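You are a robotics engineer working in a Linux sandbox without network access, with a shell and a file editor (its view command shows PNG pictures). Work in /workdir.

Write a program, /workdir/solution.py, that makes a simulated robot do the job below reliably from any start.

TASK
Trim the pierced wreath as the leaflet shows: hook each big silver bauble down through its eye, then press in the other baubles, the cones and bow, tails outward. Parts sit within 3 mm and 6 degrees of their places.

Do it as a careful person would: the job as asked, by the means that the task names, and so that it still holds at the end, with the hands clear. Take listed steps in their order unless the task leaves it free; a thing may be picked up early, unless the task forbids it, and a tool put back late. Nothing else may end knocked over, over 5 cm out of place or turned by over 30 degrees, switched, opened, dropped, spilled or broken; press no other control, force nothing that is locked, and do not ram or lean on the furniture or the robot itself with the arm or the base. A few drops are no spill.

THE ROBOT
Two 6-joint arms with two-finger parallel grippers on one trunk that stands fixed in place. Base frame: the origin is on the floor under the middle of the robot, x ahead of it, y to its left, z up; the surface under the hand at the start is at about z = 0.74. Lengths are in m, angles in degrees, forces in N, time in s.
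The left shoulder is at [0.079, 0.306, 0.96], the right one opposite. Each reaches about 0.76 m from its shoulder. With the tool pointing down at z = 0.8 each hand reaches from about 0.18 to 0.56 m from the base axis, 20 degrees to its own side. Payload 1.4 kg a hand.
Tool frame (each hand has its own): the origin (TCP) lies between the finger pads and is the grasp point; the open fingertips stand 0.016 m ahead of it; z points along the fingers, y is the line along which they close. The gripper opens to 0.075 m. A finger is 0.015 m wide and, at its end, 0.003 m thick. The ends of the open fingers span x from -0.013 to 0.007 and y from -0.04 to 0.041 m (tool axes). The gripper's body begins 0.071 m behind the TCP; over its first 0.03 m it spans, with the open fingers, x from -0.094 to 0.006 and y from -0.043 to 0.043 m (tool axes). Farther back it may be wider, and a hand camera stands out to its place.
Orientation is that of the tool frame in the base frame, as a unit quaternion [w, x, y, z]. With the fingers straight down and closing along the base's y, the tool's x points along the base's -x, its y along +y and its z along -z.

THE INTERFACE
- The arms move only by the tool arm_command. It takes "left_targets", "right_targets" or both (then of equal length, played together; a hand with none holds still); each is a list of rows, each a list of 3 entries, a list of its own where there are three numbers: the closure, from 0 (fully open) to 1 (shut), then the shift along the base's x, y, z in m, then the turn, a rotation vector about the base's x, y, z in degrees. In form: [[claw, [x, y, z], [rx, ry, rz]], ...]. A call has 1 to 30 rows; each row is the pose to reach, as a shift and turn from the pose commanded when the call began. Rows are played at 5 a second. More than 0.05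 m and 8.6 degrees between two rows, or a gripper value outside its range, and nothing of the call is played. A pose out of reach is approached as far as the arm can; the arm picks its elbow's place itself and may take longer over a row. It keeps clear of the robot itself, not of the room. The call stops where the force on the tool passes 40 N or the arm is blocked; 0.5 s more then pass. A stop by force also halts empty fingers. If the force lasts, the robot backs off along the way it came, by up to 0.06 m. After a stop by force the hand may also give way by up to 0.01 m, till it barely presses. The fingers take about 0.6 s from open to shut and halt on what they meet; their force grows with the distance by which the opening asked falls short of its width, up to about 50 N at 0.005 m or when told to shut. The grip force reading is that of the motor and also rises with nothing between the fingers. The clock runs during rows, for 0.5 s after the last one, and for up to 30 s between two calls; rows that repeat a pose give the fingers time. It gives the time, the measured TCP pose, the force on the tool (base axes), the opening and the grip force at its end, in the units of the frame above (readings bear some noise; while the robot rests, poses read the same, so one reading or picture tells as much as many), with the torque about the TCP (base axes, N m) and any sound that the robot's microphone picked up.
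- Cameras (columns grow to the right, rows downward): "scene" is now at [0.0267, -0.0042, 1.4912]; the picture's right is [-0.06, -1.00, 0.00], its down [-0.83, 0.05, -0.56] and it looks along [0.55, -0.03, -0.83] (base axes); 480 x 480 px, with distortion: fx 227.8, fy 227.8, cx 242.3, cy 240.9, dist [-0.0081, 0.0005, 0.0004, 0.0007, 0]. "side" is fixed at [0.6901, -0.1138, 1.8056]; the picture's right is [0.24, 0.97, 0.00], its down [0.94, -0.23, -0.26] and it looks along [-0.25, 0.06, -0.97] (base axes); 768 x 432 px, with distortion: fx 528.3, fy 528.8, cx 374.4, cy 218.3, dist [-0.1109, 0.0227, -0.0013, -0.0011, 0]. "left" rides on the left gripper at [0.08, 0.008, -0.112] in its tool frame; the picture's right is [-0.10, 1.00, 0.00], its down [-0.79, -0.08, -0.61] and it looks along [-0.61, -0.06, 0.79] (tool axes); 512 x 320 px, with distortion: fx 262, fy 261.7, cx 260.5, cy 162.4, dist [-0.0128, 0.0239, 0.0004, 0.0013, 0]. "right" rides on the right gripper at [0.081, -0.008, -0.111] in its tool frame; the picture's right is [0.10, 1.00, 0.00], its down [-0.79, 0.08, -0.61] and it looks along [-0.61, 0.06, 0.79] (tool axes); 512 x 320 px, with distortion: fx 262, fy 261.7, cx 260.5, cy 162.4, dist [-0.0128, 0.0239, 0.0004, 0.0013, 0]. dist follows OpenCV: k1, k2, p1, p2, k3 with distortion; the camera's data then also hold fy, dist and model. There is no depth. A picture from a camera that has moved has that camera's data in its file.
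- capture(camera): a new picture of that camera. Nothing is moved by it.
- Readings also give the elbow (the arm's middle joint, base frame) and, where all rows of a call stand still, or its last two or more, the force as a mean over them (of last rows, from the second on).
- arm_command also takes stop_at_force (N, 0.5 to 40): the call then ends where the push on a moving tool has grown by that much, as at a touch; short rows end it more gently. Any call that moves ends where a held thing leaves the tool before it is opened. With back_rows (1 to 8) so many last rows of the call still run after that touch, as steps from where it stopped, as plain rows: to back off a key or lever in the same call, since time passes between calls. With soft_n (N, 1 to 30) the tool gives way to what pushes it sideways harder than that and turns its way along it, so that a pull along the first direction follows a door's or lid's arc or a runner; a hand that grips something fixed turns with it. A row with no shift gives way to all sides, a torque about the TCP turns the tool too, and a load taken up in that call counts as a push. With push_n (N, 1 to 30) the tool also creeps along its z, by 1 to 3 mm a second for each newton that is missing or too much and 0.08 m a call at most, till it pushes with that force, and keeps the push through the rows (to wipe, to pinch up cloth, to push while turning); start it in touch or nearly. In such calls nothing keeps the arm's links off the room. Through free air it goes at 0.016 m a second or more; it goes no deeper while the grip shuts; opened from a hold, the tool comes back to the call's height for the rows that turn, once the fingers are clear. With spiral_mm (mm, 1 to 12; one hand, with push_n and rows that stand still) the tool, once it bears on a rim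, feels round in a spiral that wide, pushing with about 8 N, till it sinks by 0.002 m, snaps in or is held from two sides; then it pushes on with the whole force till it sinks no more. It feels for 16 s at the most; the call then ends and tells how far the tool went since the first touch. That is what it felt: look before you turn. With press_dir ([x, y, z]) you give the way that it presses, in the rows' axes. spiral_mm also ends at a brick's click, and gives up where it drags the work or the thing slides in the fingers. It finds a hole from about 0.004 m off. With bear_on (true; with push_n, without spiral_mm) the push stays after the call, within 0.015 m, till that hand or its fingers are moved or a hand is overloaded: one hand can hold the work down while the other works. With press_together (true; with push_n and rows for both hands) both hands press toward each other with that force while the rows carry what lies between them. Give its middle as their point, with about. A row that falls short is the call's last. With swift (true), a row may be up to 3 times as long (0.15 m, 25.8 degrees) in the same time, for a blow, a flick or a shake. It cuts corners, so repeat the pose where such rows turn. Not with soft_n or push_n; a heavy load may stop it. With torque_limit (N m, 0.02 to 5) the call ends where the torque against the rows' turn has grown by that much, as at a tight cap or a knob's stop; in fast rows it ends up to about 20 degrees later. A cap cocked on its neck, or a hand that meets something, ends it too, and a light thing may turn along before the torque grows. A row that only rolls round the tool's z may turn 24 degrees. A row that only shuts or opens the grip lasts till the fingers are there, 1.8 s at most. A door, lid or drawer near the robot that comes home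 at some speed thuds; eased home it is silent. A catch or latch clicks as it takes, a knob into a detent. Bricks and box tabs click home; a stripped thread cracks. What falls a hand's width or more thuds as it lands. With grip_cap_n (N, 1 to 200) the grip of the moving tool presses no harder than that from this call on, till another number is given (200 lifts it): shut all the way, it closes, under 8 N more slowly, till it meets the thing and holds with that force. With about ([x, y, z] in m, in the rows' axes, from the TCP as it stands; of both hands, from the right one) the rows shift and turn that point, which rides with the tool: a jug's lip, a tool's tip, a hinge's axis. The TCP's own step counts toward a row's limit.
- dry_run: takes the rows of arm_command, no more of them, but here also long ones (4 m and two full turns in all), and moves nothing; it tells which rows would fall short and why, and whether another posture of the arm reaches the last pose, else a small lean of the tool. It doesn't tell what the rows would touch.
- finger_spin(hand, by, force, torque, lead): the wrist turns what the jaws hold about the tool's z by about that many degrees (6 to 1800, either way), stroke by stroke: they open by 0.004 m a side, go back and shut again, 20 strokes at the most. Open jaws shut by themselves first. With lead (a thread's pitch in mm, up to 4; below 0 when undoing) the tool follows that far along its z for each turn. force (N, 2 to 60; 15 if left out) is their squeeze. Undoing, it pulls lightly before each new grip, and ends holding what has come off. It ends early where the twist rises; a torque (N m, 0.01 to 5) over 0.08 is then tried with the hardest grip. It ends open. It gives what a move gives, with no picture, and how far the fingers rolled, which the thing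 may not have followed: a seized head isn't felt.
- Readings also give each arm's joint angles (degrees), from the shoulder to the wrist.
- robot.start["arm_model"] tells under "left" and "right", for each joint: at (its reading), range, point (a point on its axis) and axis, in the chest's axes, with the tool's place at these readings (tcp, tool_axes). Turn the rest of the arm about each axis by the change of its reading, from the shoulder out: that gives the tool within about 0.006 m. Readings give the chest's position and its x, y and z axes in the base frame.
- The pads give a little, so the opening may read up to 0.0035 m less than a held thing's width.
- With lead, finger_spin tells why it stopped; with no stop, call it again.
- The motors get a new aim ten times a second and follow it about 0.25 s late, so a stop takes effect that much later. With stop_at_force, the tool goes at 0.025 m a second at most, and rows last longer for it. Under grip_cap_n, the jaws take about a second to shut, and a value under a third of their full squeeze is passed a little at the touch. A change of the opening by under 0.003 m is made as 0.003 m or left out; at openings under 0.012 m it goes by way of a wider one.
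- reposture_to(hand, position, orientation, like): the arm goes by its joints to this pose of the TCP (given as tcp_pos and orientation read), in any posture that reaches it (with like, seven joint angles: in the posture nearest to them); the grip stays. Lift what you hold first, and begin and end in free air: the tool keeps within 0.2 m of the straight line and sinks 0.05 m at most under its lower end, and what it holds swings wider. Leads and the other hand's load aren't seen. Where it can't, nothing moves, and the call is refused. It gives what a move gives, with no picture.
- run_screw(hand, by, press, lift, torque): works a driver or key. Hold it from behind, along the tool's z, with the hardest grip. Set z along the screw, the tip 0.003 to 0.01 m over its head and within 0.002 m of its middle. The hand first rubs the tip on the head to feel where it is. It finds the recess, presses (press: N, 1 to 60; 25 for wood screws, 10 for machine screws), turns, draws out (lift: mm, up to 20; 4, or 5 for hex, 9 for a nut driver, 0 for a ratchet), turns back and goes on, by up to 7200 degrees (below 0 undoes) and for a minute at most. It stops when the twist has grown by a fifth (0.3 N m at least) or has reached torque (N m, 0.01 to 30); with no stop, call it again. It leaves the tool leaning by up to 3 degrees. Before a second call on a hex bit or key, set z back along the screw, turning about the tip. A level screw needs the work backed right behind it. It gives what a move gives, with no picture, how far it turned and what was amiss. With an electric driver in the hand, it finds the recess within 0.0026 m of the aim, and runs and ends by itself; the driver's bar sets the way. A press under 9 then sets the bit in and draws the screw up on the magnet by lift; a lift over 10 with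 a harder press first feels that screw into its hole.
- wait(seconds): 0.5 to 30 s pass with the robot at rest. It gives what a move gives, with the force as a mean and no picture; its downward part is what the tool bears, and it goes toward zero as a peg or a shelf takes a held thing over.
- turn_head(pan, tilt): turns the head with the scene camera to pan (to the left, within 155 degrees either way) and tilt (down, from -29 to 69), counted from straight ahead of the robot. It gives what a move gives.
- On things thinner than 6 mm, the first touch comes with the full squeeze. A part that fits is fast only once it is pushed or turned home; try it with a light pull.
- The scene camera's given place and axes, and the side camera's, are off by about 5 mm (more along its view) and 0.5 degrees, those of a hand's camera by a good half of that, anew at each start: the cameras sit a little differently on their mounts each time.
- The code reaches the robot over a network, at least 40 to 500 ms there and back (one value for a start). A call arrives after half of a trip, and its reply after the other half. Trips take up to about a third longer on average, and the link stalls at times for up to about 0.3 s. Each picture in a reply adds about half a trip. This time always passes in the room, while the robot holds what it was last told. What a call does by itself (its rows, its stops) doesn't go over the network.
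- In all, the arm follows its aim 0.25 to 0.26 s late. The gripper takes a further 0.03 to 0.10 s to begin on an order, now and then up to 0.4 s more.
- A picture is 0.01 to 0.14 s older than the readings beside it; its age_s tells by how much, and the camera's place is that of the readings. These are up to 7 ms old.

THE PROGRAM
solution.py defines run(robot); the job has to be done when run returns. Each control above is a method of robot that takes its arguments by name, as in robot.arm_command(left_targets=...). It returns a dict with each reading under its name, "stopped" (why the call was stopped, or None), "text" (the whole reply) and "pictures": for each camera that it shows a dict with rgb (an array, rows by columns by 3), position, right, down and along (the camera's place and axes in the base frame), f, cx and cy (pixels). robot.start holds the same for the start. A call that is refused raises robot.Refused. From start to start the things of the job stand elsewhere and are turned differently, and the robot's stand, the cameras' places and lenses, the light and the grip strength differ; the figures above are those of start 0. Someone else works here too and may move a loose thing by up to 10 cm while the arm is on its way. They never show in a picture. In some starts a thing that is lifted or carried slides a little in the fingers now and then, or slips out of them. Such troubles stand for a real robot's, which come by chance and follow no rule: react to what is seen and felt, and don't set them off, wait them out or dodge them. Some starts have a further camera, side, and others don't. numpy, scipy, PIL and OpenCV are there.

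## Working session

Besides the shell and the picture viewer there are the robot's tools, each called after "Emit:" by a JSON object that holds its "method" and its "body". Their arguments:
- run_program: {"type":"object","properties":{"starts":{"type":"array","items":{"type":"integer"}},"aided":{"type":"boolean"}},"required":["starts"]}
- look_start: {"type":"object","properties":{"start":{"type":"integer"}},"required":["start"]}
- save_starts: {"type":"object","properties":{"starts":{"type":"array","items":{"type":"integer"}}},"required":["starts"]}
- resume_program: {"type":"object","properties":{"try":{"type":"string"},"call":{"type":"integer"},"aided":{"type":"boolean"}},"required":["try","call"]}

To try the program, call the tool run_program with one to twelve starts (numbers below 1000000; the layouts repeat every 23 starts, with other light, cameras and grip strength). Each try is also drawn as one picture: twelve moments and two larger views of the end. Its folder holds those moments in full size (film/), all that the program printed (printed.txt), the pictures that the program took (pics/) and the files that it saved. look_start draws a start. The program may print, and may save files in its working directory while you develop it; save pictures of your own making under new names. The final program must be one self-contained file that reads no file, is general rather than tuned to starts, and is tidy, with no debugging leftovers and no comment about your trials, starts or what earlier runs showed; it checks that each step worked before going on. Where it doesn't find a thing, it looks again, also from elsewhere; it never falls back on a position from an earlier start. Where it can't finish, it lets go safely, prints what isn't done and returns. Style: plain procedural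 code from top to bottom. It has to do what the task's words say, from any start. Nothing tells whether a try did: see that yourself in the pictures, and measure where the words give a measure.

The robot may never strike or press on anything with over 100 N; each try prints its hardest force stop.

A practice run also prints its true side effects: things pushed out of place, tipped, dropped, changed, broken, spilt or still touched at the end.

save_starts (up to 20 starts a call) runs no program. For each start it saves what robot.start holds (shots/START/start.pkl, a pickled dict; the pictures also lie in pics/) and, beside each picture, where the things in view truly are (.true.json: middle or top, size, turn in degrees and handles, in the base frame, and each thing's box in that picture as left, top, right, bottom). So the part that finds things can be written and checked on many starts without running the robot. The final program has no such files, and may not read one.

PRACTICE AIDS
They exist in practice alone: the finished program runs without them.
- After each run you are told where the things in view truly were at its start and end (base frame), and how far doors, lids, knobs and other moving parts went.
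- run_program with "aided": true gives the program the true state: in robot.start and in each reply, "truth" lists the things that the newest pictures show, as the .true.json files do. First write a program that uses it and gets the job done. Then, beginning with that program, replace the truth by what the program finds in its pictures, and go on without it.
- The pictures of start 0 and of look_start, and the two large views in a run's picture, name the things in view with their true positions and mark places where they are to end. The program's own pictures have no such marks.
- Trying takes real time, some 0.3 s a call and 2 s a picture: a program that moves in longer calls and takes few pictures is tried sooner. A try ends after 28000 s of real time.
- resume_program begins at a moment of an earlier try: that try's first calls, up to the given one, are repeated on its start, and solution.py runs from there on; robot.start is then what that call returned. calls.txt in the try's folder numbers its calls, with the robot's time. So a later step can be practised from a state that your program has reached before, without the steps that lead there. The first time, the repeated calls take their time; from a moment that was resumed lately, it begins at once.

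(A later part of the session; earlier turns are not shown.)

```bash
cd /workdir; cat > summ.py <<'E'
import json,glob,pickle,sys
for s in range(23):
    th={}
    for f in glob.glob(f'shots/{s}/pics/*.true.json'):
        for t in json.load(open(f))['things']:
            th[(t['name'],tuple(t['centre']))]=t
    d=pickle.load(open(f'shots/{s}/start.pkl','rb'))
    print('==',s,list(d['pictures']),d['left_tcp_pos'],d['right_tcp_pos'], d['text'].split('head pan')[1].strip())
    for k in sorted(th):
        t=th[k]; print('   ',t['name'],t['centre'],t['size'],t['yaw'],t['tilt'],{a:b for a,b in t.items() if a not in('name','centre','size','yaw','tilt','box','foot_top_z')} or '')
E
python3 summ.py
```

```text
== 0 ['scene', 'right', 'left', 'side'] [0.3011, 0.3945, 0.9609] [0.3197, -0.2308, 0.9939] , tilt: [-3.3, 56.2]
    beaded wreath hook [0.314, 0.227, 0.744] [0.014, 0.017, 0.044] 78.0 90 
    beaded wreath hook [0.449, 0.187, 0.744] [0.014, 0.017, 0.044] 105.0 90 
    beaded wreath hook [0.655, 0.193, 0.744] [0.014, 0.017, 0.044] -2.0 90 
    big eyed bauble [0.408, 0.32, 0.786] [0.057, 0.057, 0.076] -151.0 114 
    big eyed bauble [0.483, 0.318, 0.786] [0.057, 0.057, 0.076] -151.0 114 
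    big eyed bauble [0.558, 0.316, 0.786] [0.057, 0.057, 0.076] -151.0 114 
    capless gold bauble [0.372, -0.312, 0.782] [0.042, 0.042, 0.053] -93.0 0 
    capless gold bauble [0.477, -0.416, 0.758] [0.042, 0.042, 0.053] -30.0 58 
    capless gold bauble [0.587, -0.402, 0.758] [0.042, 0.042, 0.053] 52.0 58 
    capless red bauble [0.376, -0.241, 0.782] [0.042, 0.042, 0.053] -93.0 0 
    capless red bauble [0.438, -0.244, 0.782] [0.042, 0.042, 0.053] -93.0 0 
    capless red bauble [0.5, -0.247, 0.782] [0.042, 0.042, 0.053] -93.0 0 
    pierced wreath [0.517, -0.013, 0.756] [0.333, 0.332, 0.033] -90.0 0 
    stemmed pine cone [0.375, -0.427, 0.753] [0.027, 0.026, 0.06] -61.0 90 
    stemmed pine cone [0.663, -0.216, 0.753] [0.027, 0.026, 0.06] -175.0 90 
    velvet bow [0.603, -0.289, 0.77] [0.078, 0.073, 0.045] -93.0 0 
== 1 ['scene', 'right', 'left', 'side'] [0.2774, 0.4368, 0.9943] [0.2986, -0.1466, 0.9639] , tilt: [5.7, 66.1]
    beaded wreath hook [0.263, 0.188, 0.744] [0.014, 0.017, 0.044] 53.0 90 
    beaded wreath hook [0.302, 0.304, 0.744] [0.014, 0.017, 0.044] 29.0 90 
    beaded wreath hook [0.617, 0.364, 0.744] [0.014, 0.017, 0.044] 111.0 90 
    big eyed bauble [0.365, 0.398, 0.786] [0.057, 0.057, 0.076] -148.0 114 
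    big eyed bauble [0.44, 0.399, 0.786] [0.057, 0.057, 0.076] -148.0 114 
    big eyed bauble [0.515, 0.401, 0.786] [0.057, 0.057, 0.076] -148.0 114 
    capless gold bauble [0.392, -0.238, 0.782] [0.042, 0.042, 0.053] -90.0 0 
    capless gold bauble [0.559, -0.315, 0.758] [0.042, 0.042, 0.053] -61.0 58 
    capless gold bauble [0.677, -0.237, 0.758] [0.042, 0.042, 0.053] -15.0 58 
    capless red bauble [0.285, -0.315, 0.758] [0.042, 0.042, 0.053] 83.0 58 
    capless red bauble [0.392, -0.299, 0.759] [0.042, 0.042, 0.053] 92.0 68 
    capless red bauble [0.475, -0.116, 0.764] [0.042, 0.042, 0.053] 87.0 122 
    pierced wreath [0.467, 0.087, 0.756] [0.333, 0.332, 0.033] -90.0 0 
    stemmed pine cone [0.342, -0.127, 0.777] [0.027, 0.026, 0.06] 101.0 6 
    stemmed pine cone [0.461, -0.31, 0.753] [0.027, 0.026, 0.06] 90.0 90 
    velvet bow [0.56, -0.202, 0.77] [0.078, 0.073, 0.045] -90.0 0 
== 2 ['scene', 'right', 'left', 'side'] [0.2699, -0.0196, 0.9668] [0.2971, -0.3464, 1.0237] , tilt: [-10.8, 62.8]
    beaded wreath hook [0.215, 0.219, 0.744] [0.014, 0.017, 0.044] 114.0 90 
    beaded wreath hook [0.221, 0.0, 0.744] [0.014, 0.017, 0.044] 33.0 90 
    beaded wreath hook [0.233, 0.128, 0.744] [0.014, 0.017, 0.044] -101.0 90 
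    big eyed bauble [0.329, 0.244, 0.786] [0.057, 0.057, 0.076] -149.0 114 
    big eyed bauble [0.404, 0.245, 0.786] [0.057, 0.057, 0.076] -149.0 114 
    big eyed bauble [0.479, 0.245, 0.786] [0.057, 0.057, 0.076] -149.0 114 
    capless gold bauble [0.212, -0.322, 0.758] [0.042, 0.042, 0.053] -157.0 57 
    capless gold bauble [0.305, -0.448, 0.758] [0.042, 0.042, 0.053] 69.0 58 
    capless gold bauble [0.589, -0.364, 0.758] [0.042, 0.042, 0.053] -10.0 58 
    capless red bauble [0.235, -0.436, 0.758] [0.042, 0.042, 0.053] -31.0 58 
    capless red bauble [0.389, -0.444, 0.758] [0.042, 0.042, 0.053] 159.0 58 
    capless red bauble [0.404, -0.316, 0.782] [0.042, 0.042, 0.053] -90.0 0 
    pierced wreath [0.417, -0.063, 0.756] [0.333, 0.332, 0.033] -90.0 0 
    stemmed pine cone [0.482, -0.267, 0.753] [0.027, 0.026, 0.06] 85.0 90 
    stemmed pine cone [0.604, -0.301, 0.753] [0.027, 0.026, 0.06] 13.0 90 
    velvet bow [0.535, -0.5, 0.754] [0.078, 0.073, 0.045] 10.0 26 
== 3 ['scene', 'right', 'left', 'side'] [0.2701, 0.0386, 0.9643] [0.2822, -0.2754, 1.0191] , tilt: [-7.2, 58.2]
    beaded wreath hook [0.322, 0.115, 0.744] [0.014, 0.017, 0.044] -25.0 90 
    beaded wreath hook [0.338, 0.222, 0.744] [0.014, 0.017, 0.044] 32.0 90 
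    beaded wreath hook [0.652, 0.234, 0.744] [0.014, 0.017, 0.044] 62.0 90 
    big eyed bauble [0.396, 0.31, 0.786] [0.057, 0.057, 0.076] -149.0 114 
    big eyed bauble [0.471, 0.31, 0.786] [0.057, 0.057, 0.076] -149.0 114 
    big eyed bauble [0.546, 0.31, 0.786] [0.057, 0.057, 0.076] -149.0 114 
    capless gold bauble [0.38, -0.338, 0.782] [0.042, 0.042, 0.053] -90.0 0 
    capless gold bauble [0.624, -0.488, 0.758] [0.042, 0.042, 0.053] 84.0 57 
    capless gold bauble [0.733, -0.242, 0.763] [0.042, 0.042, 0.053] 66.0 115 
    capless red bauble [0.38, -0.266, 0.782] [0.042, 0.042, 0.053] -90.0 0 
    capless red bauble [0.445, -0.166, 0.758] [0.042, 0.042, 0.053] 35.0 57 
    capless red bauble [0.503, -0.469, 0.758] [0.042, 0.042, 0.053] 110.0 58 
    pierced wreath [0.53, 0.004, 0.756] [0.333, 0.332, 0.033] -2.0 0 
    stemmed pine cone [0.346, -0.205, 0.753] [0.027, 0.026, 0.06] -76.0 90 
    stemmed pine cone [0.723, -0.284, 0.753] [0.027, 0.026, 0.06] 93.0 90 
    velvet bow [0.374, -0.447, 0.754] [0.078, 0.073, 0.045] -24.0 26 
== 4 ['scene', 'right', 'left', 'side'] [0.2957, 0.4027, 0.9616] [0.319, -0.2304, 0.9883] , tilt: [3.0, 67.6]
    beaded wreath hook [0.212, 0.228, 0.744] [0.014, 0.017, 0.044] 61.0 90 
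    beaded wreath hook [0.229, 0.351, 0.744] [0.014, 0.017, 0.044] 22.0 90 
    beaded wreath hook [0.342, 0.244, 0.744] [0.014, 0.017, 0.044] 90.0 90 
    big eyed bauble [0.303, 0.377, 0.786] [0.057, 0.057, 0.076] -151.0 114 
    big eyed bauble [0.378, 0.374, 0.786] [0.057, 0.057, 0.076] -151.0 114 
    big eyed bauble [0.453, 0.372, 0.786] [0.057, 0.057, 0.076] -151.0 114 
    capless gold bauble [0.28, -0.289, 0.782] [0.042, 0.042, 0.053] -90.0 0 
    capless gold bauble [0.404, -0.289, 0.782] [0.042, 0.042, 0.053] -90.0 0 
    capless gold bauble [0.418, -0.367, 0.758] [0.042, 0.042, 0.053] -162.0 58 
    capless red bauble [0.28, -0.217, 0.782] [0.042, 0.042, 0.053] -90.0 0 
    capless red bauble [0.301, -0.363, 0.758] [0.042, 0.042, 0.053] -34.0 58 
    capless red bauble [0.404, -0.217, 0.782] [0.042, 0.042, 0.053] -90.0 0 
    pierced wreath [0.417, 0.037, 0.756] [0.333, 0.332, 0.033] -90.0 0 
    stemmed pine cone [0.487, -0.16, 0.753] [0.027, 0.026, 0.06] 96.0 90 
    stemmed pine cone [0.643, -0.206, 0.753] [0.027, 0.026, 0.06] -169.0 90 
    velvet bow [0.614, -0.336, 0.754] [0.078, 0.073, 0.045] -70.0 26 
== 5 ['scene', 'right', 'left', 'side'] [0.3129, 0.3618, 0.962] [0.3422, -0.3837, 0.9642] , tilt: [-8.1, 68.8]
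    beaded wreath hook [0.269, 0.231, 0.744] [0.014, 0.017, 0.044] 88.0 90 
    beaded wreath hook [0.371, 0.338, 0.744] [0.014, 0.017, 0.044] 117.0 90 
    beaded wreath hook [0.485, 0.132, 0.744] [0.014, 0.017, 0.044] 9.0 90 
    big eyed bauble [0.346, 0.26, 0.786] [0.057, 0.057, 0.076] -149.0 114 
    big eyed bauble [0.421, 0.26, 0.786] [0.057, 0.057, 0.076] -149.0 114 
    big eyed bauble [0.496, 0.26, 0.786] [0.057, 0.057, 0.076] -149.0 114 
    capless gold bauble [0.274, -0.365, 0.758] [0.042, 0.042, 0.053] 92.0 58 
    capless gold bauble [0.353, -0.46, 0.758] [0.042, 0.042, 0.053] -151.0 58 
    capless gold bauble [0.392, -0.389, 0.782] [0.042, 0.042, 0.053] -90.0 0 
    capless red bauble [0.37, -0.219, 0.762] [0.042, 0.042, 0.053] 112.0 98 
    capless red bauble [0.392, -0.317, 0.782] [0.042, 0.042, 0.053] -90.0 0 
    capless red bauble [0.611, -0.264, 0.758] [0.042, 0.042, 0.053] 174.0 58 
    pierced wreath [0.467, -0.063, 0.756] [0.333, 0.332, 0.033] -90.0 0 
    stemmed pine cone [0.525, -0.495, 0.753] [0.027, 0.026, 0.06] -53.0 90 
    stemmed pine cone [0.659, -0.412, 0.753] [0.027, 0.026, 0.06] 0.0 90 
    velvet bow [0.56, -0.353, 0.77] [0.078, 0.073, 0.045] -90.0 0 
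== 6 ['scene', 'right', 'left', 'side'] [0.2788, 0.438, 1.0046] [0.345, -0.189, 0.9647] , tilt: [9.0, 59.9]
    beaded wreath hook [0.35, 0.288, 0.744] [0.014, 0.017, 0.044] 124.0 90 
    beaded wreath hook [0.482, 0.29, 0.744] [0.014, 0.017, 0.044] 57.0 90 
    beaded wreath hook [0.77, 0.396, 0.744] [0.014, 0.017, 0.044] -135.0 90 
    big eyed bauble [0.376, 0.426, 0.786] [0.057, 0.057, 0.076] -150.0 114 
    big eyed bauble [0.451, 0.425, 0.786] [0.057, 0.057, 0.076] -150.0 114 
    big eyed bauble [0.526, 0.425, 0.786] [0.057, 0.057, 0.076] -150.0 114 
    capless gold bauble [0.389, -0.328, 0.758] [0.042, 0.042, 0.053] 160.0 58 
    capless gold bauble [0.442, -0.239, 0.782] [0.042, 0.042, 0.053] -90.0 0 
    capless gold bauble [0.504, -0.239, 0.782] [0.042, 0.042, 0.053] -90.0 0 
    capless red bauble [0.321, -0.199, 0.758] [0.042, 0.042, 0.053] 100.0 58 
    capless red bauble [0.442, -0.167, 0.782] [0.042, 0.042, 0.053] -90.0 0 
    capless red bauble [0.449, -0.321, 0.758] [0.042, 0.042, 0.053] -179.0 58 
    pierced wreath [0.5, 0.079, 0.756] [0.333, 0.332, 0.033] -91.0 0 
    stemmed pine cone [0.548, -0.103, 0.753] [0.027, 0.026, 0.06] 0.0 84 
    stemmed pine cone [0.571, -0.327, 0.753] [0.027, 0.026, 0.06] 108.0 90 
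    velvet bow [0.725, -0.179, 0.754] [0.078, 0.073, 0.045] -27.0 26 
== 7 ['scene', 'right', 'left', 'side'] [0.3142, 0.3567, 0.9625] [0.2708, -0.287, 1.0056] , tilt: [-8.0, 54.5]
    beaded wreath hook [0.266, -0.022, 0.744] [0.014, 0.017, 0.044] -179.0 90 
    beaded wreath hook [0.278, 0.158, 0.744] [0.014, 0.017, 0.044] -163.0 90 
    beaded wreath hook [0.59, 0.168, 0.744] [0.014, 0.017, 0.044] 81.0 90 
    big eyed bauble [0.348, 0.285, 0.786] [0.057, 0.057, 0.076] -151.0 114 
    big eyed bauble [0.423, 0.283, 0.786] [0.057, 0.057, 0.076] -151.0 114 
    big eyed bauble [0.498, 0.281, 0.786] [0.057, 0.057, 0.076] -151.0 114 
    capless gold bauble [0.272, -0.458, 0.758] [0.042, 0.042, 0.053] 166.0 57 
    capless gold bauble [0.33, -0.389, 0.782] [0.042, 0.042, 0.053] -90.0 0 
    capless gold bauble [0.476, -0.476, 0.758] [0.042, 0.042, 0.053] -5.0 58 
    capless red bauble [0.275, -0.333, 0.758] [0.042, 0.042, 0.053] -96.0 58 
    capless red bauble [0.368, -0.215, 0.764] [0.042, 0.042, 0.053] 77.0 128 
    capless red bauble [0.592, -0.461, 0.758] [0.042, 0.042, 0.053] -45.0 58 
    pierced wreath [0.467, -0.063, 0.756] [0.333, 0.332, 0.033] -90.0 0 
    stemmed pine cone [0.375, -0.486, 0.753] [0.027, 0.026, 0.06] 125.0 90 
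    stemmed pine cone [0.657, -0.372, 0.753] [0.027, 0.026, 0.06] 60.0 90 
    velvet bow [0.56, -0.353, 0.77] [0.078, 0.073, 0.045] -90.0 0 
== 8 ['scene', 'right', 'left', 'side'] [0.2975, 0.4125, 0.9965] [0.3362, -0.2053, 0.9645] , tilt: [2.5, 48.7]
    beaded wreath hook [0.332, 0.327, 0.744] [0.014, 0.017, 0.044] -23.0 90 
    beaded wreath hook [0.357, 0.241, 0.744] [0.014, 0.017, 0.044] 67.0 90 
    beaded wreath hook [0.674, 0.254, 0.744] [0.014, 0.017, 0.044] -96.0 90 
    big eyed bauble [0.396, 0.36, 0.786] [0.057, 0.057, 0.076] -149.0 114 
    big eyed bauble [0.471, 0.36, 0.786] [0.057, 0.057, 0.076] -149.0 114 
    big eyed bauble [0.546, 0.36, 0.786] [0.057, 0.057, 0.076] -149.0 114 
    capless gold bauble [0.379, -0.348, 0.76] [0.042, 0.042, 0.053] 40.0 79 
    capless gold bauble [0.442, -0.288, 0.782] [0.042, 0.042, 0.053] -90.0 0 
    capless gold bauble [0.452, -0.379, 0.758] [0.042, 0.042, 0.053] -91.0 58 
    capless red bauble [0.38, -0.216, 0.782] [0.042, 0.042, 0.053] -90.0 0 
    capless red bauble [0.529, -0.358, 0.758] [0.042, 0.042, 0.053] -163.0 58 
    capless red bauble [0.689, -0.247, 0.758] [0.042, 0.042, 0.053] 93.0 58 
    pierced wreath [0.517, 0.037, 0.756] [0.333, 0.332, 0.033] -90.0 0 
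    stemmed pine cone [0.605, -0.165, 0.753] [0.027, 0.026, 0.06] -104.0 90 
    stemmed pine cone [0.644, -0.395, 0.753] [0.027, 0.026, 0.06] 145.0 90 
    velvet bow [0.61, -0.252, 0.77] [0.078, 0.073, 0.045] -90.0 0 
== 9 ['scene', 'right', 'left', 'side'] [0.2851, 0.4299, 0.9605] [0.3119, -0.2408, 0.9958] , tilt: [7.9, 63.8]
    beaded wreath hook [0.268, 0.269, 0.744] [0.014, 0.017, 0.044] -84.0 90 
    beaded wreath hook [0.433, 0.311, 0.744] [0.014, 0.017, 0.044] 92.0 90 
    beaded wreath hook [0.632, 0.469, 0.744] [0.014, 0.017, 0.044] 173.0 90 
    big eyed bauble [0.28, 0.414, 0.786] [0.057, 0.057, 0.076] -141.0 114 
    big eyed bauble [0.354, 0.424, 0.786] [0.057, 0.057, 0.076] -141.0 114 
    big eyed bauble [0.429, 0.434, 0.786] [0.057, 0.057, 0.076] -141.0 114 
    capless gold bauble [0.274, -0.344, 0.758] [0.042, 0.042, 0.053] -150.0 58 
    capless gold bauble [0.371, -0.305, 0.758] [0.042, 0.042, 0.053] 82.0 58 
    capless gold bauble [0.598, -0.238, 0.758] [0.042, 0.042, 0.053] -87.0 58 
    capless red bauble [0.228, -0.13, 0.758] [0.042, 0.042, 0.053] 89.0 58 
    capless red bauble [0.342, -0.166, 0.782] [0.042, 0.042, 0.053] -90.0 0 
    capless red bauble [0.527, -0.313, 0.758] [0.042, 0.042, 0.053] 41.0 58 
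    pierced wreath [0.417, 0.087, 0.756] [0.333, 0.332, 0.033] -90.0 0 
    stemmed pine cone [0.305, -0.115, 0.753] [0.027, 0.026, 0.06] -96.0 90 
    stemmed pine cone [0.469, -0.117, 0.753] [0.027, 0.026, 0.06] -101.0 90 
    velvet bow [0.51, -0.203, 0.77] [0.078, 0.073, 0.045] -90.0 0 
== 10 ['scene', 'right', 'left', 'side'] [0.3092, 0.3753, 0.9645] [0.2695, -0.2872, 0.9634] , tilt: [-8.4, 58.1]
    beaded wreath hook [0.248, 0.147, 0.744] [0.014, 0.017, 0.044] 88.0 90 
    beaded wreath hook [0.416, 0.325, 0.744] [0.014, 0.017, 0.044] -105.0 90 
    beaded wreath hook [0.546, 0.141, 0.744] [0.014, 0.017, 0.044] -157.0 90 
    big eyed bauble [0.296, 0.26, 0.786] [0.057, 0.057, 0.076] -149.0 114 
    big eyed bauble [0.371, 0.26, 0.786] [0.057, 0.057, 0.076] -149.0 114 
    big eyed bauble [0.446, 0.26, 0.786] [0.057, 0.057, 0.076] -149.0 114 
    capless gold bauble [0.275, -0.185, 0.758] [0.042, 0.042, 0.053] -66.0 58 
    capless gold bauble [0.342, -0.388, 0.782] [0.042, 0.042, 0.053] -90.0 0 
    capless gold bauble [0.61, -0.351, 0.758] [0.042, 0.042, 0.053] 12.0 58 
    capless red bauble [0.33, -0.448, 0.758] [0.042, 0.042, 0.053] 75.0 58 
    capless red bauble [0.342, -0.316, 0.782] [0.042, 0.042, 0.053] -90.0 0 
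    capless red bauble [0.404, -0.316, 0.782] [0.042, 0.042, 0.053] -90.0 0 
    pierced wreath [0.417, -0.063, 0.756] [0.333, 0.332, 0.033] -90.0 0 
    stemmed pine cone [0.432, -0.488, 0.753] [0.027, 0.026, 0.06] 72.0 90 
    stemmed pine cone [0.521, -0.471, 0.753] [0.027, 0.026, 0.06] -102.0 90 
    velvet bow [0.51, -0.352, 0.77] [0.078, 0.073, 0.045] -90.0 0 
== 11 ['scene', 'right', 'left', 'side'] [0.2735, 0.0034, 0.966] [0.2703, -0.286, 0.9635] , tilt: [-4.7, 59.1]
    beaded wreath hook [0.353, 0.197, 0.744] [0.014, 0.017, 0.044] -92.0 90 
    beaded wreath hook [0.425, 0.187, 0.744] [0.014, 0.017, 0.044] -168.0 90 
    beaded wreath hook [0.742, 0.335, 0.744] [0.014, 0.017, 0.044] -61.0 90 
    big eyed bauble [0.384, 0.325, 0.786] [0.057, 0.057, 0.076] -147.0 114 
    big eyed bauble [0.459, 0.328, 0.786] [0.057, 0.057, 0.076] -147.0 114 
< truncated lines 194-200 >
...6, -0.25, 0.758] [0.042, 0.042, 0.053] -175.0 58 
    pierced wreath [0.514, 0.002, 0.756] [0.333, 0.332, 0.033] -88.0 0 
    stemmed pine cone [0.541, -0.432, 0.753] [0.027, 0.026, 0.06] 102.0 90 
    stemmed pine cone [0.741, -0.303, 0.753] [0.027, 0.026, 0.06] -45.0 90 
    velvet bow [0.606, -0.287, 0.77] [0.078, 0.073, 0.045] -89.0 0 
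== 12 ['scene', 'right', 'left', 'side'] [0.2914, 0.4117, 0.9606] [0.3315, -0.2122, 0.9643] , tilt: [-2.5, 63.6]
    beaded wreath hook [0.236, 0.257, 0.744] [0.014, 0.017, 0.044] 0.0 90 
    beaded wreath hook [0.419, 0.23, 0.744] [0.014, 0.017, 0.044] -65.0 90 
    beaded wreath hook [0.557, 0.301, 0.744] [0.014, 0.017, 0.044] 46.0 90 
    big eyed bauble [0.296, 0.36, 0.786] [0.057, 0.057, 0.076] -149.0 114 
    big eyed bauble [0.371, 0.36, 0.786] [0.057, 0.057, 0.076] -149.0 114 
    big eyed bauble [0.446, 0.36, 0.786] [0.057, 0.057, 0.076] -149.0 114 
    capless gold bauble [0.232, -0.409, 0.758] [0.042, 0.042, 0.053] 75.0 60 
    capless gold bauble [0.319, -0.276, 0.782] [0.042, 0.042, 0.053] -86.0 0 
    capless gold bauble [0.7, -0.288, 0.758] [0.042, 0.042, 0.053] 33.0 58 
    capless red bauble [0.253, -0.208, 0.782] [0.042, 0.042, 0.053] -86.0 0 
    capless red bauble [0.375, -0.352, 0.758] [0.042, 0.042, 0.053] 87.0 58 
    capless red bauble [0.377, -0.2, 0.782] [0.042, 0.042, 0.053] -86.0 0 
    pierced wreath [0.417, 0.037, 0.756] [0.333, 0.332, 0.033] -90.0 0 
    stemmed pine cone [0.563, -0.345, 0.753] [0.027, 0.026, 0.06] 3.0 90 
    stemmed pine cone [0.686, -0.233, 0.753] [0.027, 0.026, 0.06] 53.0 90 
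    velvet bow [0.484, -0.229, 0.77] [0.078, 0.073, 0.045] -86.0 0 
== 13 ['scene', 'right', 'left', 'side'] [0.3166, 0.3483, 0.9632] [0.339, -0.3843, 0.9642] , tilt: [-13.5, 64.5]
    beaded wreath hook [0.177, -0.077, 0.744] [0.014, 0.017, 0.044] -1.0 90 
    beaded wreath hook [0.307, 0.127, 0.744] [0.014, 0.017, 0.044] -107.0 90 
    beaded wreath hook [0.563, 0.237, 0.744] [0.014, 0.017, 0.044] 61.0 90 
    big eyed bauble [0.246, 0.26, 0.786] [0.057, 0.057, 0.076] -149.0 114 
    big eyed bauble [0.321, 0.26, 0.786] [0.057, 0.057, 0.076] -149.0 114 
    big eyed bauble [0.396, 0.26, 0.786] [0.057, 0.057, 0.076] -149.0 114 
    capless gold bauble [0.275, -0.513, 0.758] [0.042, 0.042, 0.053] -152.0 58 
    capless gold bauble [0.433, -0.466, 0.758] [0.042, 0.042, 0.053] -83.0 58 
    capless gold bauble [0.492, -0.46, 0.758] [0.042, 0.042, 0.053] -122.0 58 
    capless red bauble [0.195, -0.204, 0.758] [0.042, 0.042, 0.053] 20.0 58 
    capless red bauble [0.354, -0.316, 0.782] [0.042, 0.042, 0.053] -90.0 0 
    capless red bauble [0.374, -0.464, 0.758] [0.042, 0.042, 0.053] 2.0 58 
    pierced wreath [0.367, -0.063, 0.756] [0.333, 0.332, 0.033] -90.0 0 
    stemmed pine cone [0.183, -0.397, 0.753] [0.027, 0.026, 0.06] 156.0 90 
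    stemmed pine cone [0.429, -0.262, 0.753] [0.027, 0.026, 0.06] -82.0 90 
    velvet bow [0.554, -0.323, 0.754] [0.078, 0.073, 0.045] -141.0 26 
== 14 ['scene', 'right', 'left', 'side'] [0.2948, 0.1555, 1.0286] [0.2494, -0.107, 1.0138] , tilt: [12.5, 60.9]
    beaded wreath hook [0.325, 0.382, 0.744] [0.014, 0.017, 0.044] 138.0 90 
    beaded wreath hook [0.581, 0.344, 0.744] [0.014, 0.017, 0.044] -15.0 90 
    beaded wreath hook [0.65, 0.389, 0.744] [0.014, 0.017, 0.044] 159.0 90 
    big eyed bauble [0.408, 0.487, 0.786] [0.057, 0.057, 0.076] -153.0 114 
    big eyed bauble [0.482, 0.482, 0.786] [0.057, 0.057, 0.076] -153.0 114 
    big eyed bauble [0.557, 0.476, 0.786] [0.057, 0.057, 0.076] -153.0 114 
    capless gold bauble [0.38, -0.189, 0.782] [0.042, 0.042, 0.053] -90.0 0 
    capless gold bauble [0.442, -0.189, 0.782] [0.042, 0.042, 0.053] -90.0 0 
    capless gold bauble [0.604, -0.284, 0.758] [0.042, 0.042, 0.053] -43.0 58 
    capless red bauble [0.4, -0.278, 0.758] [0.042, 0.042, 0.053] -102.0 58 
    capless red bauble [0.477, -0.292, 0.758] [0.042, 0.042, 0.053] -105.0 58 
    capless red bauble [0.514, -0.059, 0.758] [0.042, 0.042, 0.053] 5.0 58 
    pierced wreath [0.508, 0.155, 0.756] [0.333, 0.332, 0.033] -90.0 0 
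    stemmed pine cone [0.325, -0.189, 0.753] [0.027, 0.026, 0.06] 137.0 90 
    stemmed pine cone [0.415, -0.051, 0.753] [0.027, 0.026, 0.06] -113.0 90 
    velvet bow [0.61, -0.153, 0.77] [0.078, 0.073, 0.045] -90.0 0 
== 15 ['scene', 'right', 'left', 'side'] [0.3215, 0.0928, 0.9653] [0.3041, -0.1324, 0.9642] , tilt: [8.4, 62.9]
    beaded wreath hook [0.317, 0.272, 0.744] [0.014, 0.017, 0.044] -100.0 90 
    beaded wreath hook [0.469, 0.284, 0.744] [0.014, 0.017, 0.044] 179.0 90 
    beaded wreath hook [0.548, 0.355, 0.744] [0.014, 0.017, 0.044] 73.0 90 
    big eyed bauble [0.293, 0.437, 0.786] [0.057, 0.057, 0.076] -151.0 114 
    big eyed bauble [0.368, 0.435, 0.786] [0.057, 0.057, 0.076] -151.0 114 
    big eyed bauble [0.443, 0.432, 0.786] [0.057, 0.057, 0.076] -151.0 114 
    capless gold bauble [0.237, -0.304, 0.758] [0.042, 0.042, 0.053] -65.0 58 
    capless gold bauble [0.451, -0.329, 0.758] [0.042, 0.042, 0.053] -77.0 57 
    capless gold bauble [0.597, -0.057, 0.758] [0.042, 0.042, 0.053] -158.0 58 
    capless red bauble [0.256, -0.016, 0.758] [0.042, 0.042, 0.053] -48.0 58 
    capless red bauble [0.342, -0.166, 0.782] [0.042, 0.042, 0.053] -90.0 0 
    capless red bauble [0.494, -0.374, 0.758] [0.042, 0.042, 0.053] 112.0 58 
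    pierced wreath [0.417, 0.087, 0.756] [0.333, 0.332, 0.033] -90.0 0 
    stemmed pine cone [0.326, -0.295, 0.753] [0.027, 0.026, 0.06] -95.0 90 
    stemmed pine cone [0.365, -0.355, 0.753] [0.027, 0.026, 0.06] 26.0 90 
    velvet bow [0.51, -0.203, 0.77] [0.078, 0.073, 0.045] -90.0 0 
== 16 ['scene', 'right', 'left', 'side'] [0.3025, 0.3886, 0.9893] [0.3298, -0.2895, 0.9875] , tilt: [-5.0, 56.8]
    beaded wreath hook [0.215, 0.288, 0.744] [0.014, 0.017, 0.044] 72.0 90 
    beaded wreath hook [0.503, 0.191, 0.744] [0.014, 0.017, 0.044] -111.0 90 
    beaded wreath hook [0.578, 0.282, 0.744] [0.014, 0.017, 0.044] -16.0 90 
    big eyed bauble [0.301, 0.325, 0.786] [0.057, 0.057, 0.076] -149.0 114 
    big eyed bauble [0.376, 0.325, 0.786] [0.057, 0.057, 0.076] -149.0 114 
    big eyed bauble [0.451, 0.325, 0.786] [0.057, 0.057, 0.076] -149.0 114 
    capless gold bauble [0.28, -0.338, 0.782] [0.042, 0.042, 0.053] -90.0 0 
    capless gold bauble [0.312, -0.205, 0.758] [0.042, 0.042, 0.053] 129.0 58 
    capless gold bauble [0.489, -0.395, 0.758] [0.042, 0.042, 0.053] 146.0 61 
    capless red bauble [0.28, -0.266, 0.782] [0.042, 0.042, 0.053] -90.0 0 
    capless red bauble [0.386, -0.412, 0.758] [0.042, 0.042, 0.053] 63.0 58 
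    capless red bauble [0.603, -0.356, 0.758] [0.042, 0.042, 0.053] 31.0 58 
    pierced wreath [0.373, -0.015, 0.756] [0.333, 0.332, 0.033] -3.0 0 
    stemmed pine cone [0.275, -0.435, 0.753] [0.027, 0.026, 0.06] -101.0 90 
    stemmed pine cone [0.292, -0.392, 0.753] [0.027, 0.026, 0.06] 81.0 90 
    velvet bow [0.51, -0.302, 0.77] [0.078, 0.073, 0.045] -90.0 0 
== 17 ['scene', 'right', 'left', 'side'] [0.3061, 0.3802, 0.963] [0.3318, -0.3504, 0.9904] , tilt: [-4.3, 66.0]
    beaded wreath hook [0.228, 0.335, 0.744] [0.014, 0.017, 0.044] -56.0 90 
    beaded wreath hook [0.328, 0.389, 0.744] [0.014, 0.017, 0.044] -12.0 90 
    beaded wreath hook [0.555, 0.201, 0.744] [0.014, 0.017, 0.044] -94.0 90 
    big eyed bauble [0.296, 0.31, 0.786] [0.057, 0.057, 0.076] -149.0 114 
    big eyed bauble [0.371, 0.31, 0.786] [0.057, 0.057, 0.076] -149.0 114 
    big eyed bauble [0.446, 0.31, 0.786] [0.057, 0.057, 0.076] -149.0 114 
    capless gold bauble [0.343, -0.435, 0.758] [0.042, 0.042, 0.053] 100.0 58 
    capless gold bauble [0.348, -0.323, 0.782] [0.042, 0.042, 0.053] -88.0 0 
    capless gold bauble [0.397, -0.401, 0.758] [0.042, 0.042, 0.053] 136.0 58 
    capless red bauble [0.283, -0.253, 0.782] [0.042, 0.042, 0.053] -88.0 0 
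    capless red bauble [0.393, -0.18, 0.758] [0.042, 0.042, 0.053] 88.0 58 
    capless red bauble [0.501, -0.376, 0.759] [0.042, 0.042, 0.053] 146.0 72 
    pierced wreath [0.411, 0.006, 0.756] [0.333, 0.332, 0.033] -88.0 0 
    stemmed pine cone [0.227, -0.258, 0.753] [0.027, 0.026, 0.06] 8.0 90 
    stemmed pine cone [0.466, -0.318, 0.778] [0.027, 0.026, 0.06] -88.0 0 
    velvet bow [0.655, -0.294, 0.754] [0.078, 0.073, 0.045] 148.0 26 
== 18 ['scene', 'right', 'left', 'side'] [0.2785, 0.4404, 0.961] [0.3388, -0.1993, 0.9641] , tilt: [6.3, 64.1]
    beaded wreath hook [0.251, 0.332, 0.744] [0.014, 0.017, 0.044] -85.0 90 
    beaded wreath hook [0.494, 0.282, 0.744] [0.014, 0.017, 0.044] -67.0 90 
    beaded wreath hook [0.6, 0.347, 0.744] [0.014, 0.017, 0.044] -31.0 90 
    big eyed bauble [0.33, 0.439, 0.786] [0.057, 0.057, 0.076] -149.0 114 
    big eyed bauble [0.405, 0.438, 0.786] [0.057, 0.057, 0.076] -149.0 114 
    big eyed bauble [0.48, 0.438, 0.786] [0.057, 0.057, 0.076] -149.0 114 
    capless gold bauble [0.256, -0.218, 0.782] [0.042, 0.042, 0.053] -88.0 0 
    capless gold bauble [0.297, -0.364, 0.758] [0.042, 0.042, 0.053] 64.0 58 
    capless gold bauble [0.576, -0.275, 0.758] [0.042, 0.042, 0.053] 168.0 58 
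    capless red bauble [0.253, -0.146, 0.782] [0.042, 0.042, 0.053] -88.0 0 
    capless red bauble [0.315, -0.144, 0.782] [0.042, 0.042, 0.053] -88.0 0 
    capless red bauble [0.497, -0.336, 0.758] [0.042, 0.042, 0.053] -86.0 58 
    pierced wreath [0.42, 0.087, 0.756] [0.333, 0.332, 0.033] -89.0 0 
    stemmed pine cone [0.426, -0.342, 0.753] [0.027, 0.026, 0.06] -137.0 90 
    stemmed pine cone [0.616, -0.178, 0.753] [0.027, 0.026, 0.06] -94.0 90 
    velvet bow [0.484, -0.174, 0.77] [0.078, 0.073, 0.045] -88.0 0 
== 19 ['scene', 'right', 'left', 'side'] [0.2768, 0.4383, 0.9613] [0.2452, -0.4829, 0.9626] , tilt: [6.2, 65.5]
    beaded wreath hook [0.329, 0.429, 0.744] [0.014, 0.017, 0.044] -20.0 90 
    beaded wreath hook [0.383, 0.289, 0.744] [0.014, 0.017, 0.044] 77.0 90 
    beaded wreath hook [0.625, 0.302, 0.744] [0.014, 0.017, 0.044] -161.0 90 
    big eyed bauble [0.396, 0.41, 0.786] [0.057, 0.057, 0.076] -149.0 114 
    big eyed bauble [0.471, 0.41, 0.786] [0.057, 0.057, 0.076] -149.0 114 
    big eyed bauble [0.546, 0.41, 0.786] [0.057, 0.057, 0.076] -149.0 114 
    capless gold bauble [0.387, -0.267, 0.758] [0.042, 0.042, 0.053] -175.0 58 
    capless gold bauble [0.394, -0.207, 0.782] [0.042, 0.042, 0.053] -90.0 0 
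    capless gold bauble [0.44, -0.383, 0.758] [0.042, 0.042, 0.053] 45.0 57 
    capless red bauble [0.394, -0.135, 0.782] [0.042, 0.042, 0.053] -90.0 0 
    capless red bauble [0.456, -0.135, 0.782] [0.042, 0.042, 0.053] -90.0 0 
    capless red bauble [0.572, -0.327, 0.758] [0.042, 0.042, 0.053] 18.0 58 
    pierced wreath [0.517, 0.087, 0.756] [0.333, 0.332, 0.033] -90.0 0 
    stemmed pine cone [0.574, -0.208, 0.778] [0.027, 0.026, 0.06] -90.0 0 
    stemmed pine cone [0.734, -0.299, 0.753] [0.027, 0.026, 0.06] -1.0 90 
    velvet bow [0.708, -0.206, 0.758] [0.078, 0.073, 0.045] -172.0 39 
== 20 ['scene', 'right', 'left', 'side'] [0.3236, 0.0918, 0.9643] [0.3468, -0.1876, 0.9642] , tilt: [6.8, 62.5]
    beaded wreath hook [0.256, 0.331, 0.744] [0.014, 0.017, 0.044] 16.0 90 
    beaded wreath hook [0.268, 0.285, 0.744] [0.014, 0.017, 0.044] 81.0 90 
    beaded wreath hook [0.504, 0.328, 0.764] [0.014, 0.017, 0.044] 35.0 29 
    big eyed bauble [0.336, 0.412, 0.786] [0.057, 0.057, 0.076] -143.0 114 
    big eyed bauble [0.411, 0.42, 0.786] [0.057, 0.057, 0.076] -143.0 114 
    big eyed bauble [0.485, 0.428, 0.786] [0.057, 0.057, 0.076] -143.0 114 
    capless gold bauble [0.262, -0.299, 0.758] [0.042, 0.042, 0.053] 57.0 58 
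    capless gold bauble [0.342, -0.238, 0.782] [0.042, 0.042, 0.053] -90.0 0 
    capless gold bauble [0.381, -0.309, 0.758] [0.042, 0.042, 0.053] -50.0 58 
    capless red bauble [0.28, -0.166, 0.782] [0.042, 0.042, 0.053] -90.0 0 
    capless red bauble [0.342, -0.166, 0.782] [0.042, 0.042, 0.053] -90.0 0 
    capless red bauble [0.492, -0.084, 0.766] [0.042, 0.042, 0.053] 85.0 167 
    pierced wreath [0.417, 0.087, 0.756] [0.333, 0.332, 0.033] -90.0 0 
    stemmed pine cone [0.387, -0.111, 0.753] [0.027, 0.026, 0.06] 70.0 90 
    stemmed pine cone [0.494, -0.343, 0.753] [0.027, 0.026, 0.06] -109.0 90 
    velvet bow [0.599, -0.191, 0.754] [0.078, 0.073, 0.045] 21.0 26 
== 21 ['scene', 'right', 'left', 'side'] [0.2696, -0.0168, 0.9669] [0.3177, -0.344, 0.9637] , tilt: [-9.4, 57.1]
    beaded wreath hook [0.34, 0.162, 0.744] [0.014, 0.017, 0.044] 34.0 90 
    beaded wreath hook [0.422, 0.143, 0.744] [0.014, 0.017, 0.044] 88.0 90 
    beaded wreath hook [0.634, 0.23, 0.744] [0.014, 0.017, 0.044] 136.0 90 
    big eyed bauble [0.396, 0.26, 0.786] [0.057, 0.057, 0.076] -149.0 114 
    big eyed bauble [0.471, 0.26, 0.786] [0.057, 0.057, 0.076] -149.0 114 
    big eyed bauble [0.546, 0.26, 0.786] [0.057, 0.057, 0.076] -149.0 114 
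    capless gold bauble [0.393, -0.327, 0.782] [0.042, 0.042, 0.053] -84.0 0 
    capless gold bauble [0.454, -0.4, 0.782] [0.042, 0.042, 0.053] 141.0 0 
    capless gold bauble [0.574, -0.476, 0.758] [0.042, 0.042, 0.053] -96.0 58 
    capless red bauble [0.455, -0.328, 0.782] [0.042, 0.042, 0.053] -91.0 0 
    capless red bauble [0.472, -0.479, 0.758] [0.042, 0.042, 0.053] 160.0 58 
    capless red bauble [0.701, -0.332, 0.758] [0.042, 0.042, 0.053] -56.0 58 
    pierced wreath [0.517, -0.063, 0.756] [0.333, 0.332, 0.033] -90.0 0 
    stemmed pine cone [0.384, -0.502, 0.753] [0.027, 0.026, 0.06] 75.0 90 
    stemmed pine cone [0.534, -0.257, 0.753] [0.027, 0.026, 0.06] 65.0 90 
    velvet bow [0.701, -0.435, 0.754] [0.078, 0.073, 0.045] -94.0 26 
== 22 ['scene', 'right', 'left', 'side'] [0.2914, 0.4138, 0.9619] [0.3308, -0.2144, 0.9975] , tilt: [1.4, 56.5]
    beaded wreath hook [0.483, 0.435, 0.744] [0.014, 0.017, 0.044] 175.0 90 
    beaded wreath hook [0.486, 0.234, 0.744] [0.014, 0.017, 0.044] 94.0 90 
    beaded wreath hook [0.616, 0.3, 0.744] [0.014, 0.017, 0.044] 40.0 90 
    big eyed bauble [0.346, 0.36, 0.786] [0.057, 0.057, 0.076] -149.0 114 
    big eyed bauble [0.421, 0.36, 0.786] [0.057, 0.057, 0.076] -149.0 114 
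    big eyed bauble [0.496, 0.36, 0.786] [0.057, 0.057, 0.076] -149.0 114 
    capless gold bauble [0.358, -0.355, 0.758] [0.042, 0.042, 0.053] 124.0 58 
    capless gold bauble [0.494, -0.388, 0.758] [0.042, 0.042, 0.053] -155.0 58 
    capless gold bauble [0.675, -0.231, 0.758] [0.042, 0.042, 0.053] -9.0 58 
    capless red bauble [0.283, -0.34, 0.758] [0.042, 0.042, 0.053] -66.0 58 
    capless red bauble [0.392, -0.216, 0.782] [0.042, 0.042, 0.053] -90.0 0 
    capless red bauble [0.454, -0.216, 0.782] [0.042, 0.042, 0.053] -90.0 0 
    pierced wreath [0.456, 0.05, 0.756] [0.333, 0.332, 0.033] 96.0 0 
    stemmed pine cone [0.325, -0.162, 0.753] [0.027, 0.026, 0.06] 81.0 90 
    stemmed pine cone [0.431, -0.362, 0.753] [0.027, 0.026, 0.06] -133.0 90 
    velvet bow [0.56, -0.252, 0.77] [0.078, 0.073, 0.045] -90.0 0 
```

```bash
cd /workdir; mkdir -p v; cat > up.py <<'E'
import sys,cv2
# up.py in out x0 y0 x1 y1 scale [rot]
a=sys.argv
im=cv2.imread(a[1]); x0,y0,x1,y1=map(int,a[3:7]); s=float(a[7])
im=cv2.resize(im[y0:y1,x0:x1],None,fx=s,fy=s,interpolation=cv2.INTER_CUBIC)
if len(a)>8: im=cv2.rotate(im,cv2.ROTATE_180)
cv2.imwrite(a[2],im)
E
python3 up.py shots/1/pics/000_side.png v/a.png 150 70 620 432 3 r; python3 up.py shots/0/pics/000_side.png v/b.png 150 110 620 432 3 r
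```

```text
(no output)
```

View /workdir/v/a.png

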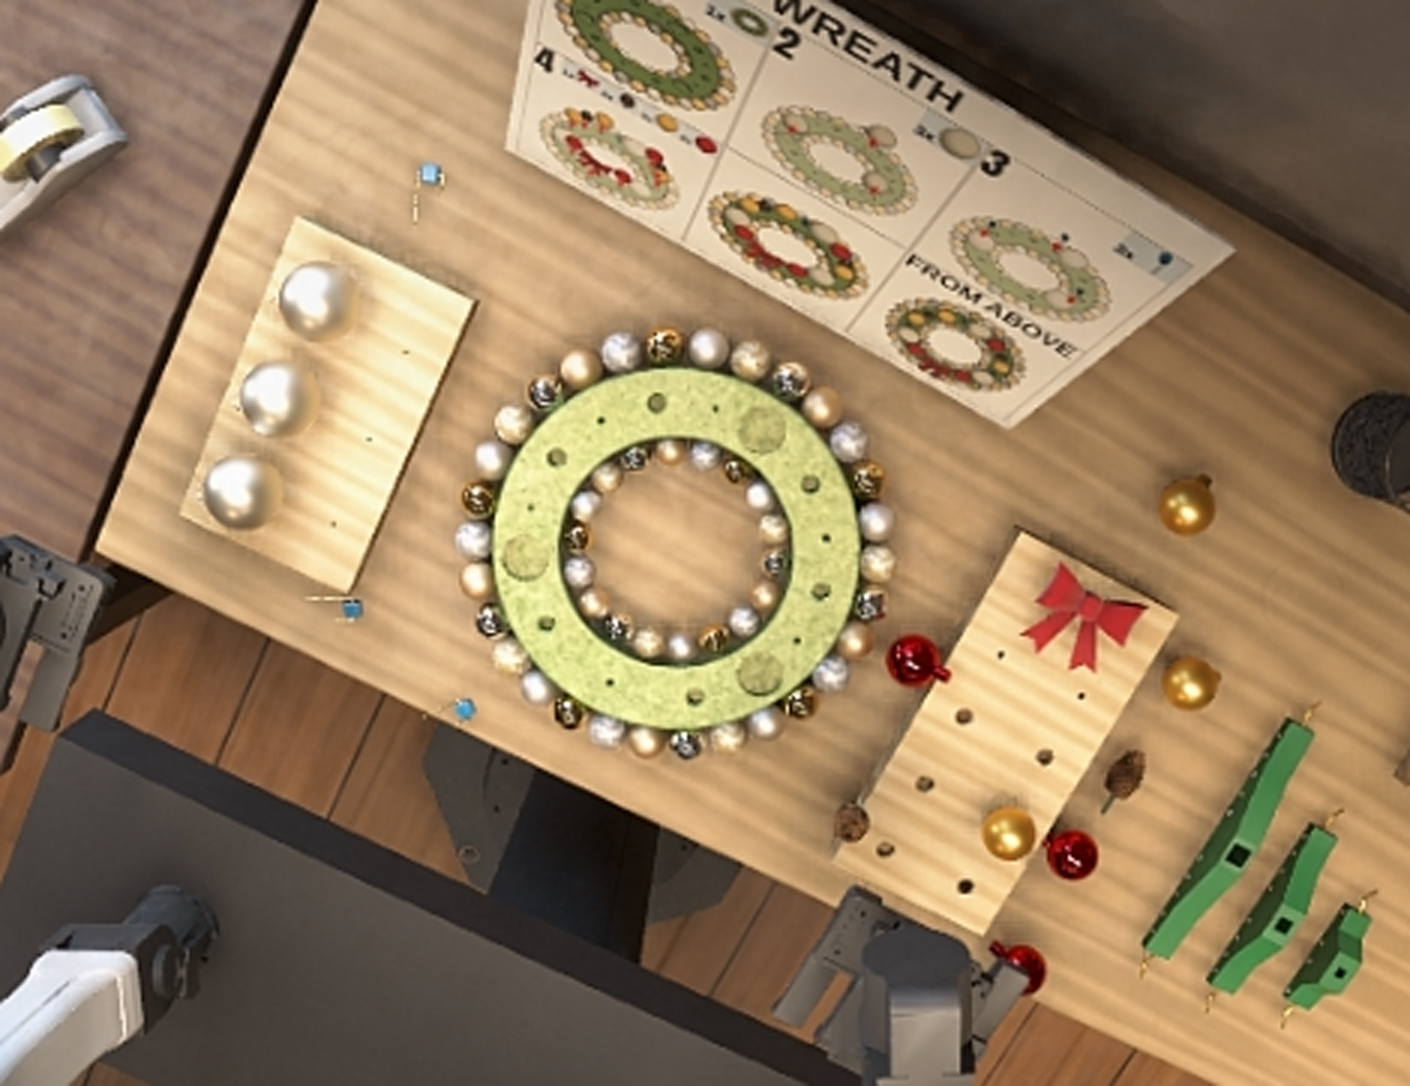

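```bash
cd /workdir; cat > lib.py <<'E'
import json,glob,pickle,numpy as np,cv2
def load_start(s): return pickle.load(open(f'/workdir/shots/{s}/start.pkl','rb'))
def truth(s):
    th={}
    for f in glob.glob(f'/workdir/shots/{s}/pics/*.true.json'):
        for t in json.load(open(f))['things']:
            th[(t['name'],tuple(t['centre']))]=t
    return [th[k] for k in sorted(th)]
def load_pic(png):
    c=json.load(open(png[:-4]+'.json'))
    c={k:(np.array(v) if isinstance(v,list) else v) for k,v in c.items()}
    c['rgb']=cv2.imread(png)[:,:,::-1].copy()
    return c
def project(c,P):
    P=np.asarray(P,float); d=P-c['position']
    z=d@c['along']; x=d@c['right']/z; y=d@c['down']/z
    k1,k2,p1,p2,k3=c.get('dist',np.zeros(5)); r2=x*x+y*y
    g=1+k1*r2+k2*r2*r2+k3*r2**3
    xd=x*g+2*p1*x*y+p2*(r2+2*x*x); yd=y*g+p1*(r2+2*y*y)+2*p2*x*y
    return np.stack([c['f']*xd+c['cx'],c.get('fy',c['f'])*yd+c['cy']],-1)
def ray(c,uv):
    uv=np.asarray(uv,float)
    K=np.array([[c['f'],0,c['cx']],[0,c.get('fy',c['f']),c['cy']],[0,0,1]])
    n=cv2.undistortPoints(uv.reshape(-1,1,2),K,np.array(c['dist'],float)).reshape(uv.shape)
    d=n[...,:1]*c['right']+n[...,1:]*c['down']+c['along']
    return d/np.linalg.norm(d,axis=-1,keepdims=True)
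def hit(c,uv,z):
    d=ray(c,uv); return c['position']+d*((z-c['position'][2])/d[...,2:])
def ortho(c,x0,x1,y0,y1,z,res):
    xs=np.arange(x1,x0,-res); ys=np.arange(y1,y0,-res)
    X,Y=np.meshgrid(xs,ys,indexing='ij')
    uv=project(c,np.stack([X,Y,np.full_like(X,z)],-1)).astype(np.float32)
    return cv2.remap(c['rgb'],uv[...,0],uv[...,1],cv2.INTER_CUBIC)
def save(n,rgb): cv2.imwrite(n,np.ascontiguousarray(rgb[:,:,::-1]))
def sheet(ims,cols):
    h=max(i.shape[0] for i in ims); w=max(i.shape[1] for i in ims)
    rows=(len(ims)+cols-1)//cols
    S=np.zeros((rows*h,cols*w,3),np.uint8)
    for k,i in enumerate(ims): S[k//cols*h:k//cols*h+i.shape[0],k%cols*w:k%cols*w+i.shape[1]]=i
    return S
E
python3 - <<'E'
from lib import *
ims=[]
for s in range(23):
    d=load_start(s)
    o=ortho(d['pictures']['side'],0.1,0.95,-0.7,0.6,0.75,0.0022)
    cv2.putText(o,str(s),(5,25),0,0.9,(0,255,255),2)
    ims.append(o)
save('v/a.png',sheet(ims[:12],3)); save('v/b.png',sheet(ims[12:],3))
E
```

```text
(no output)
```

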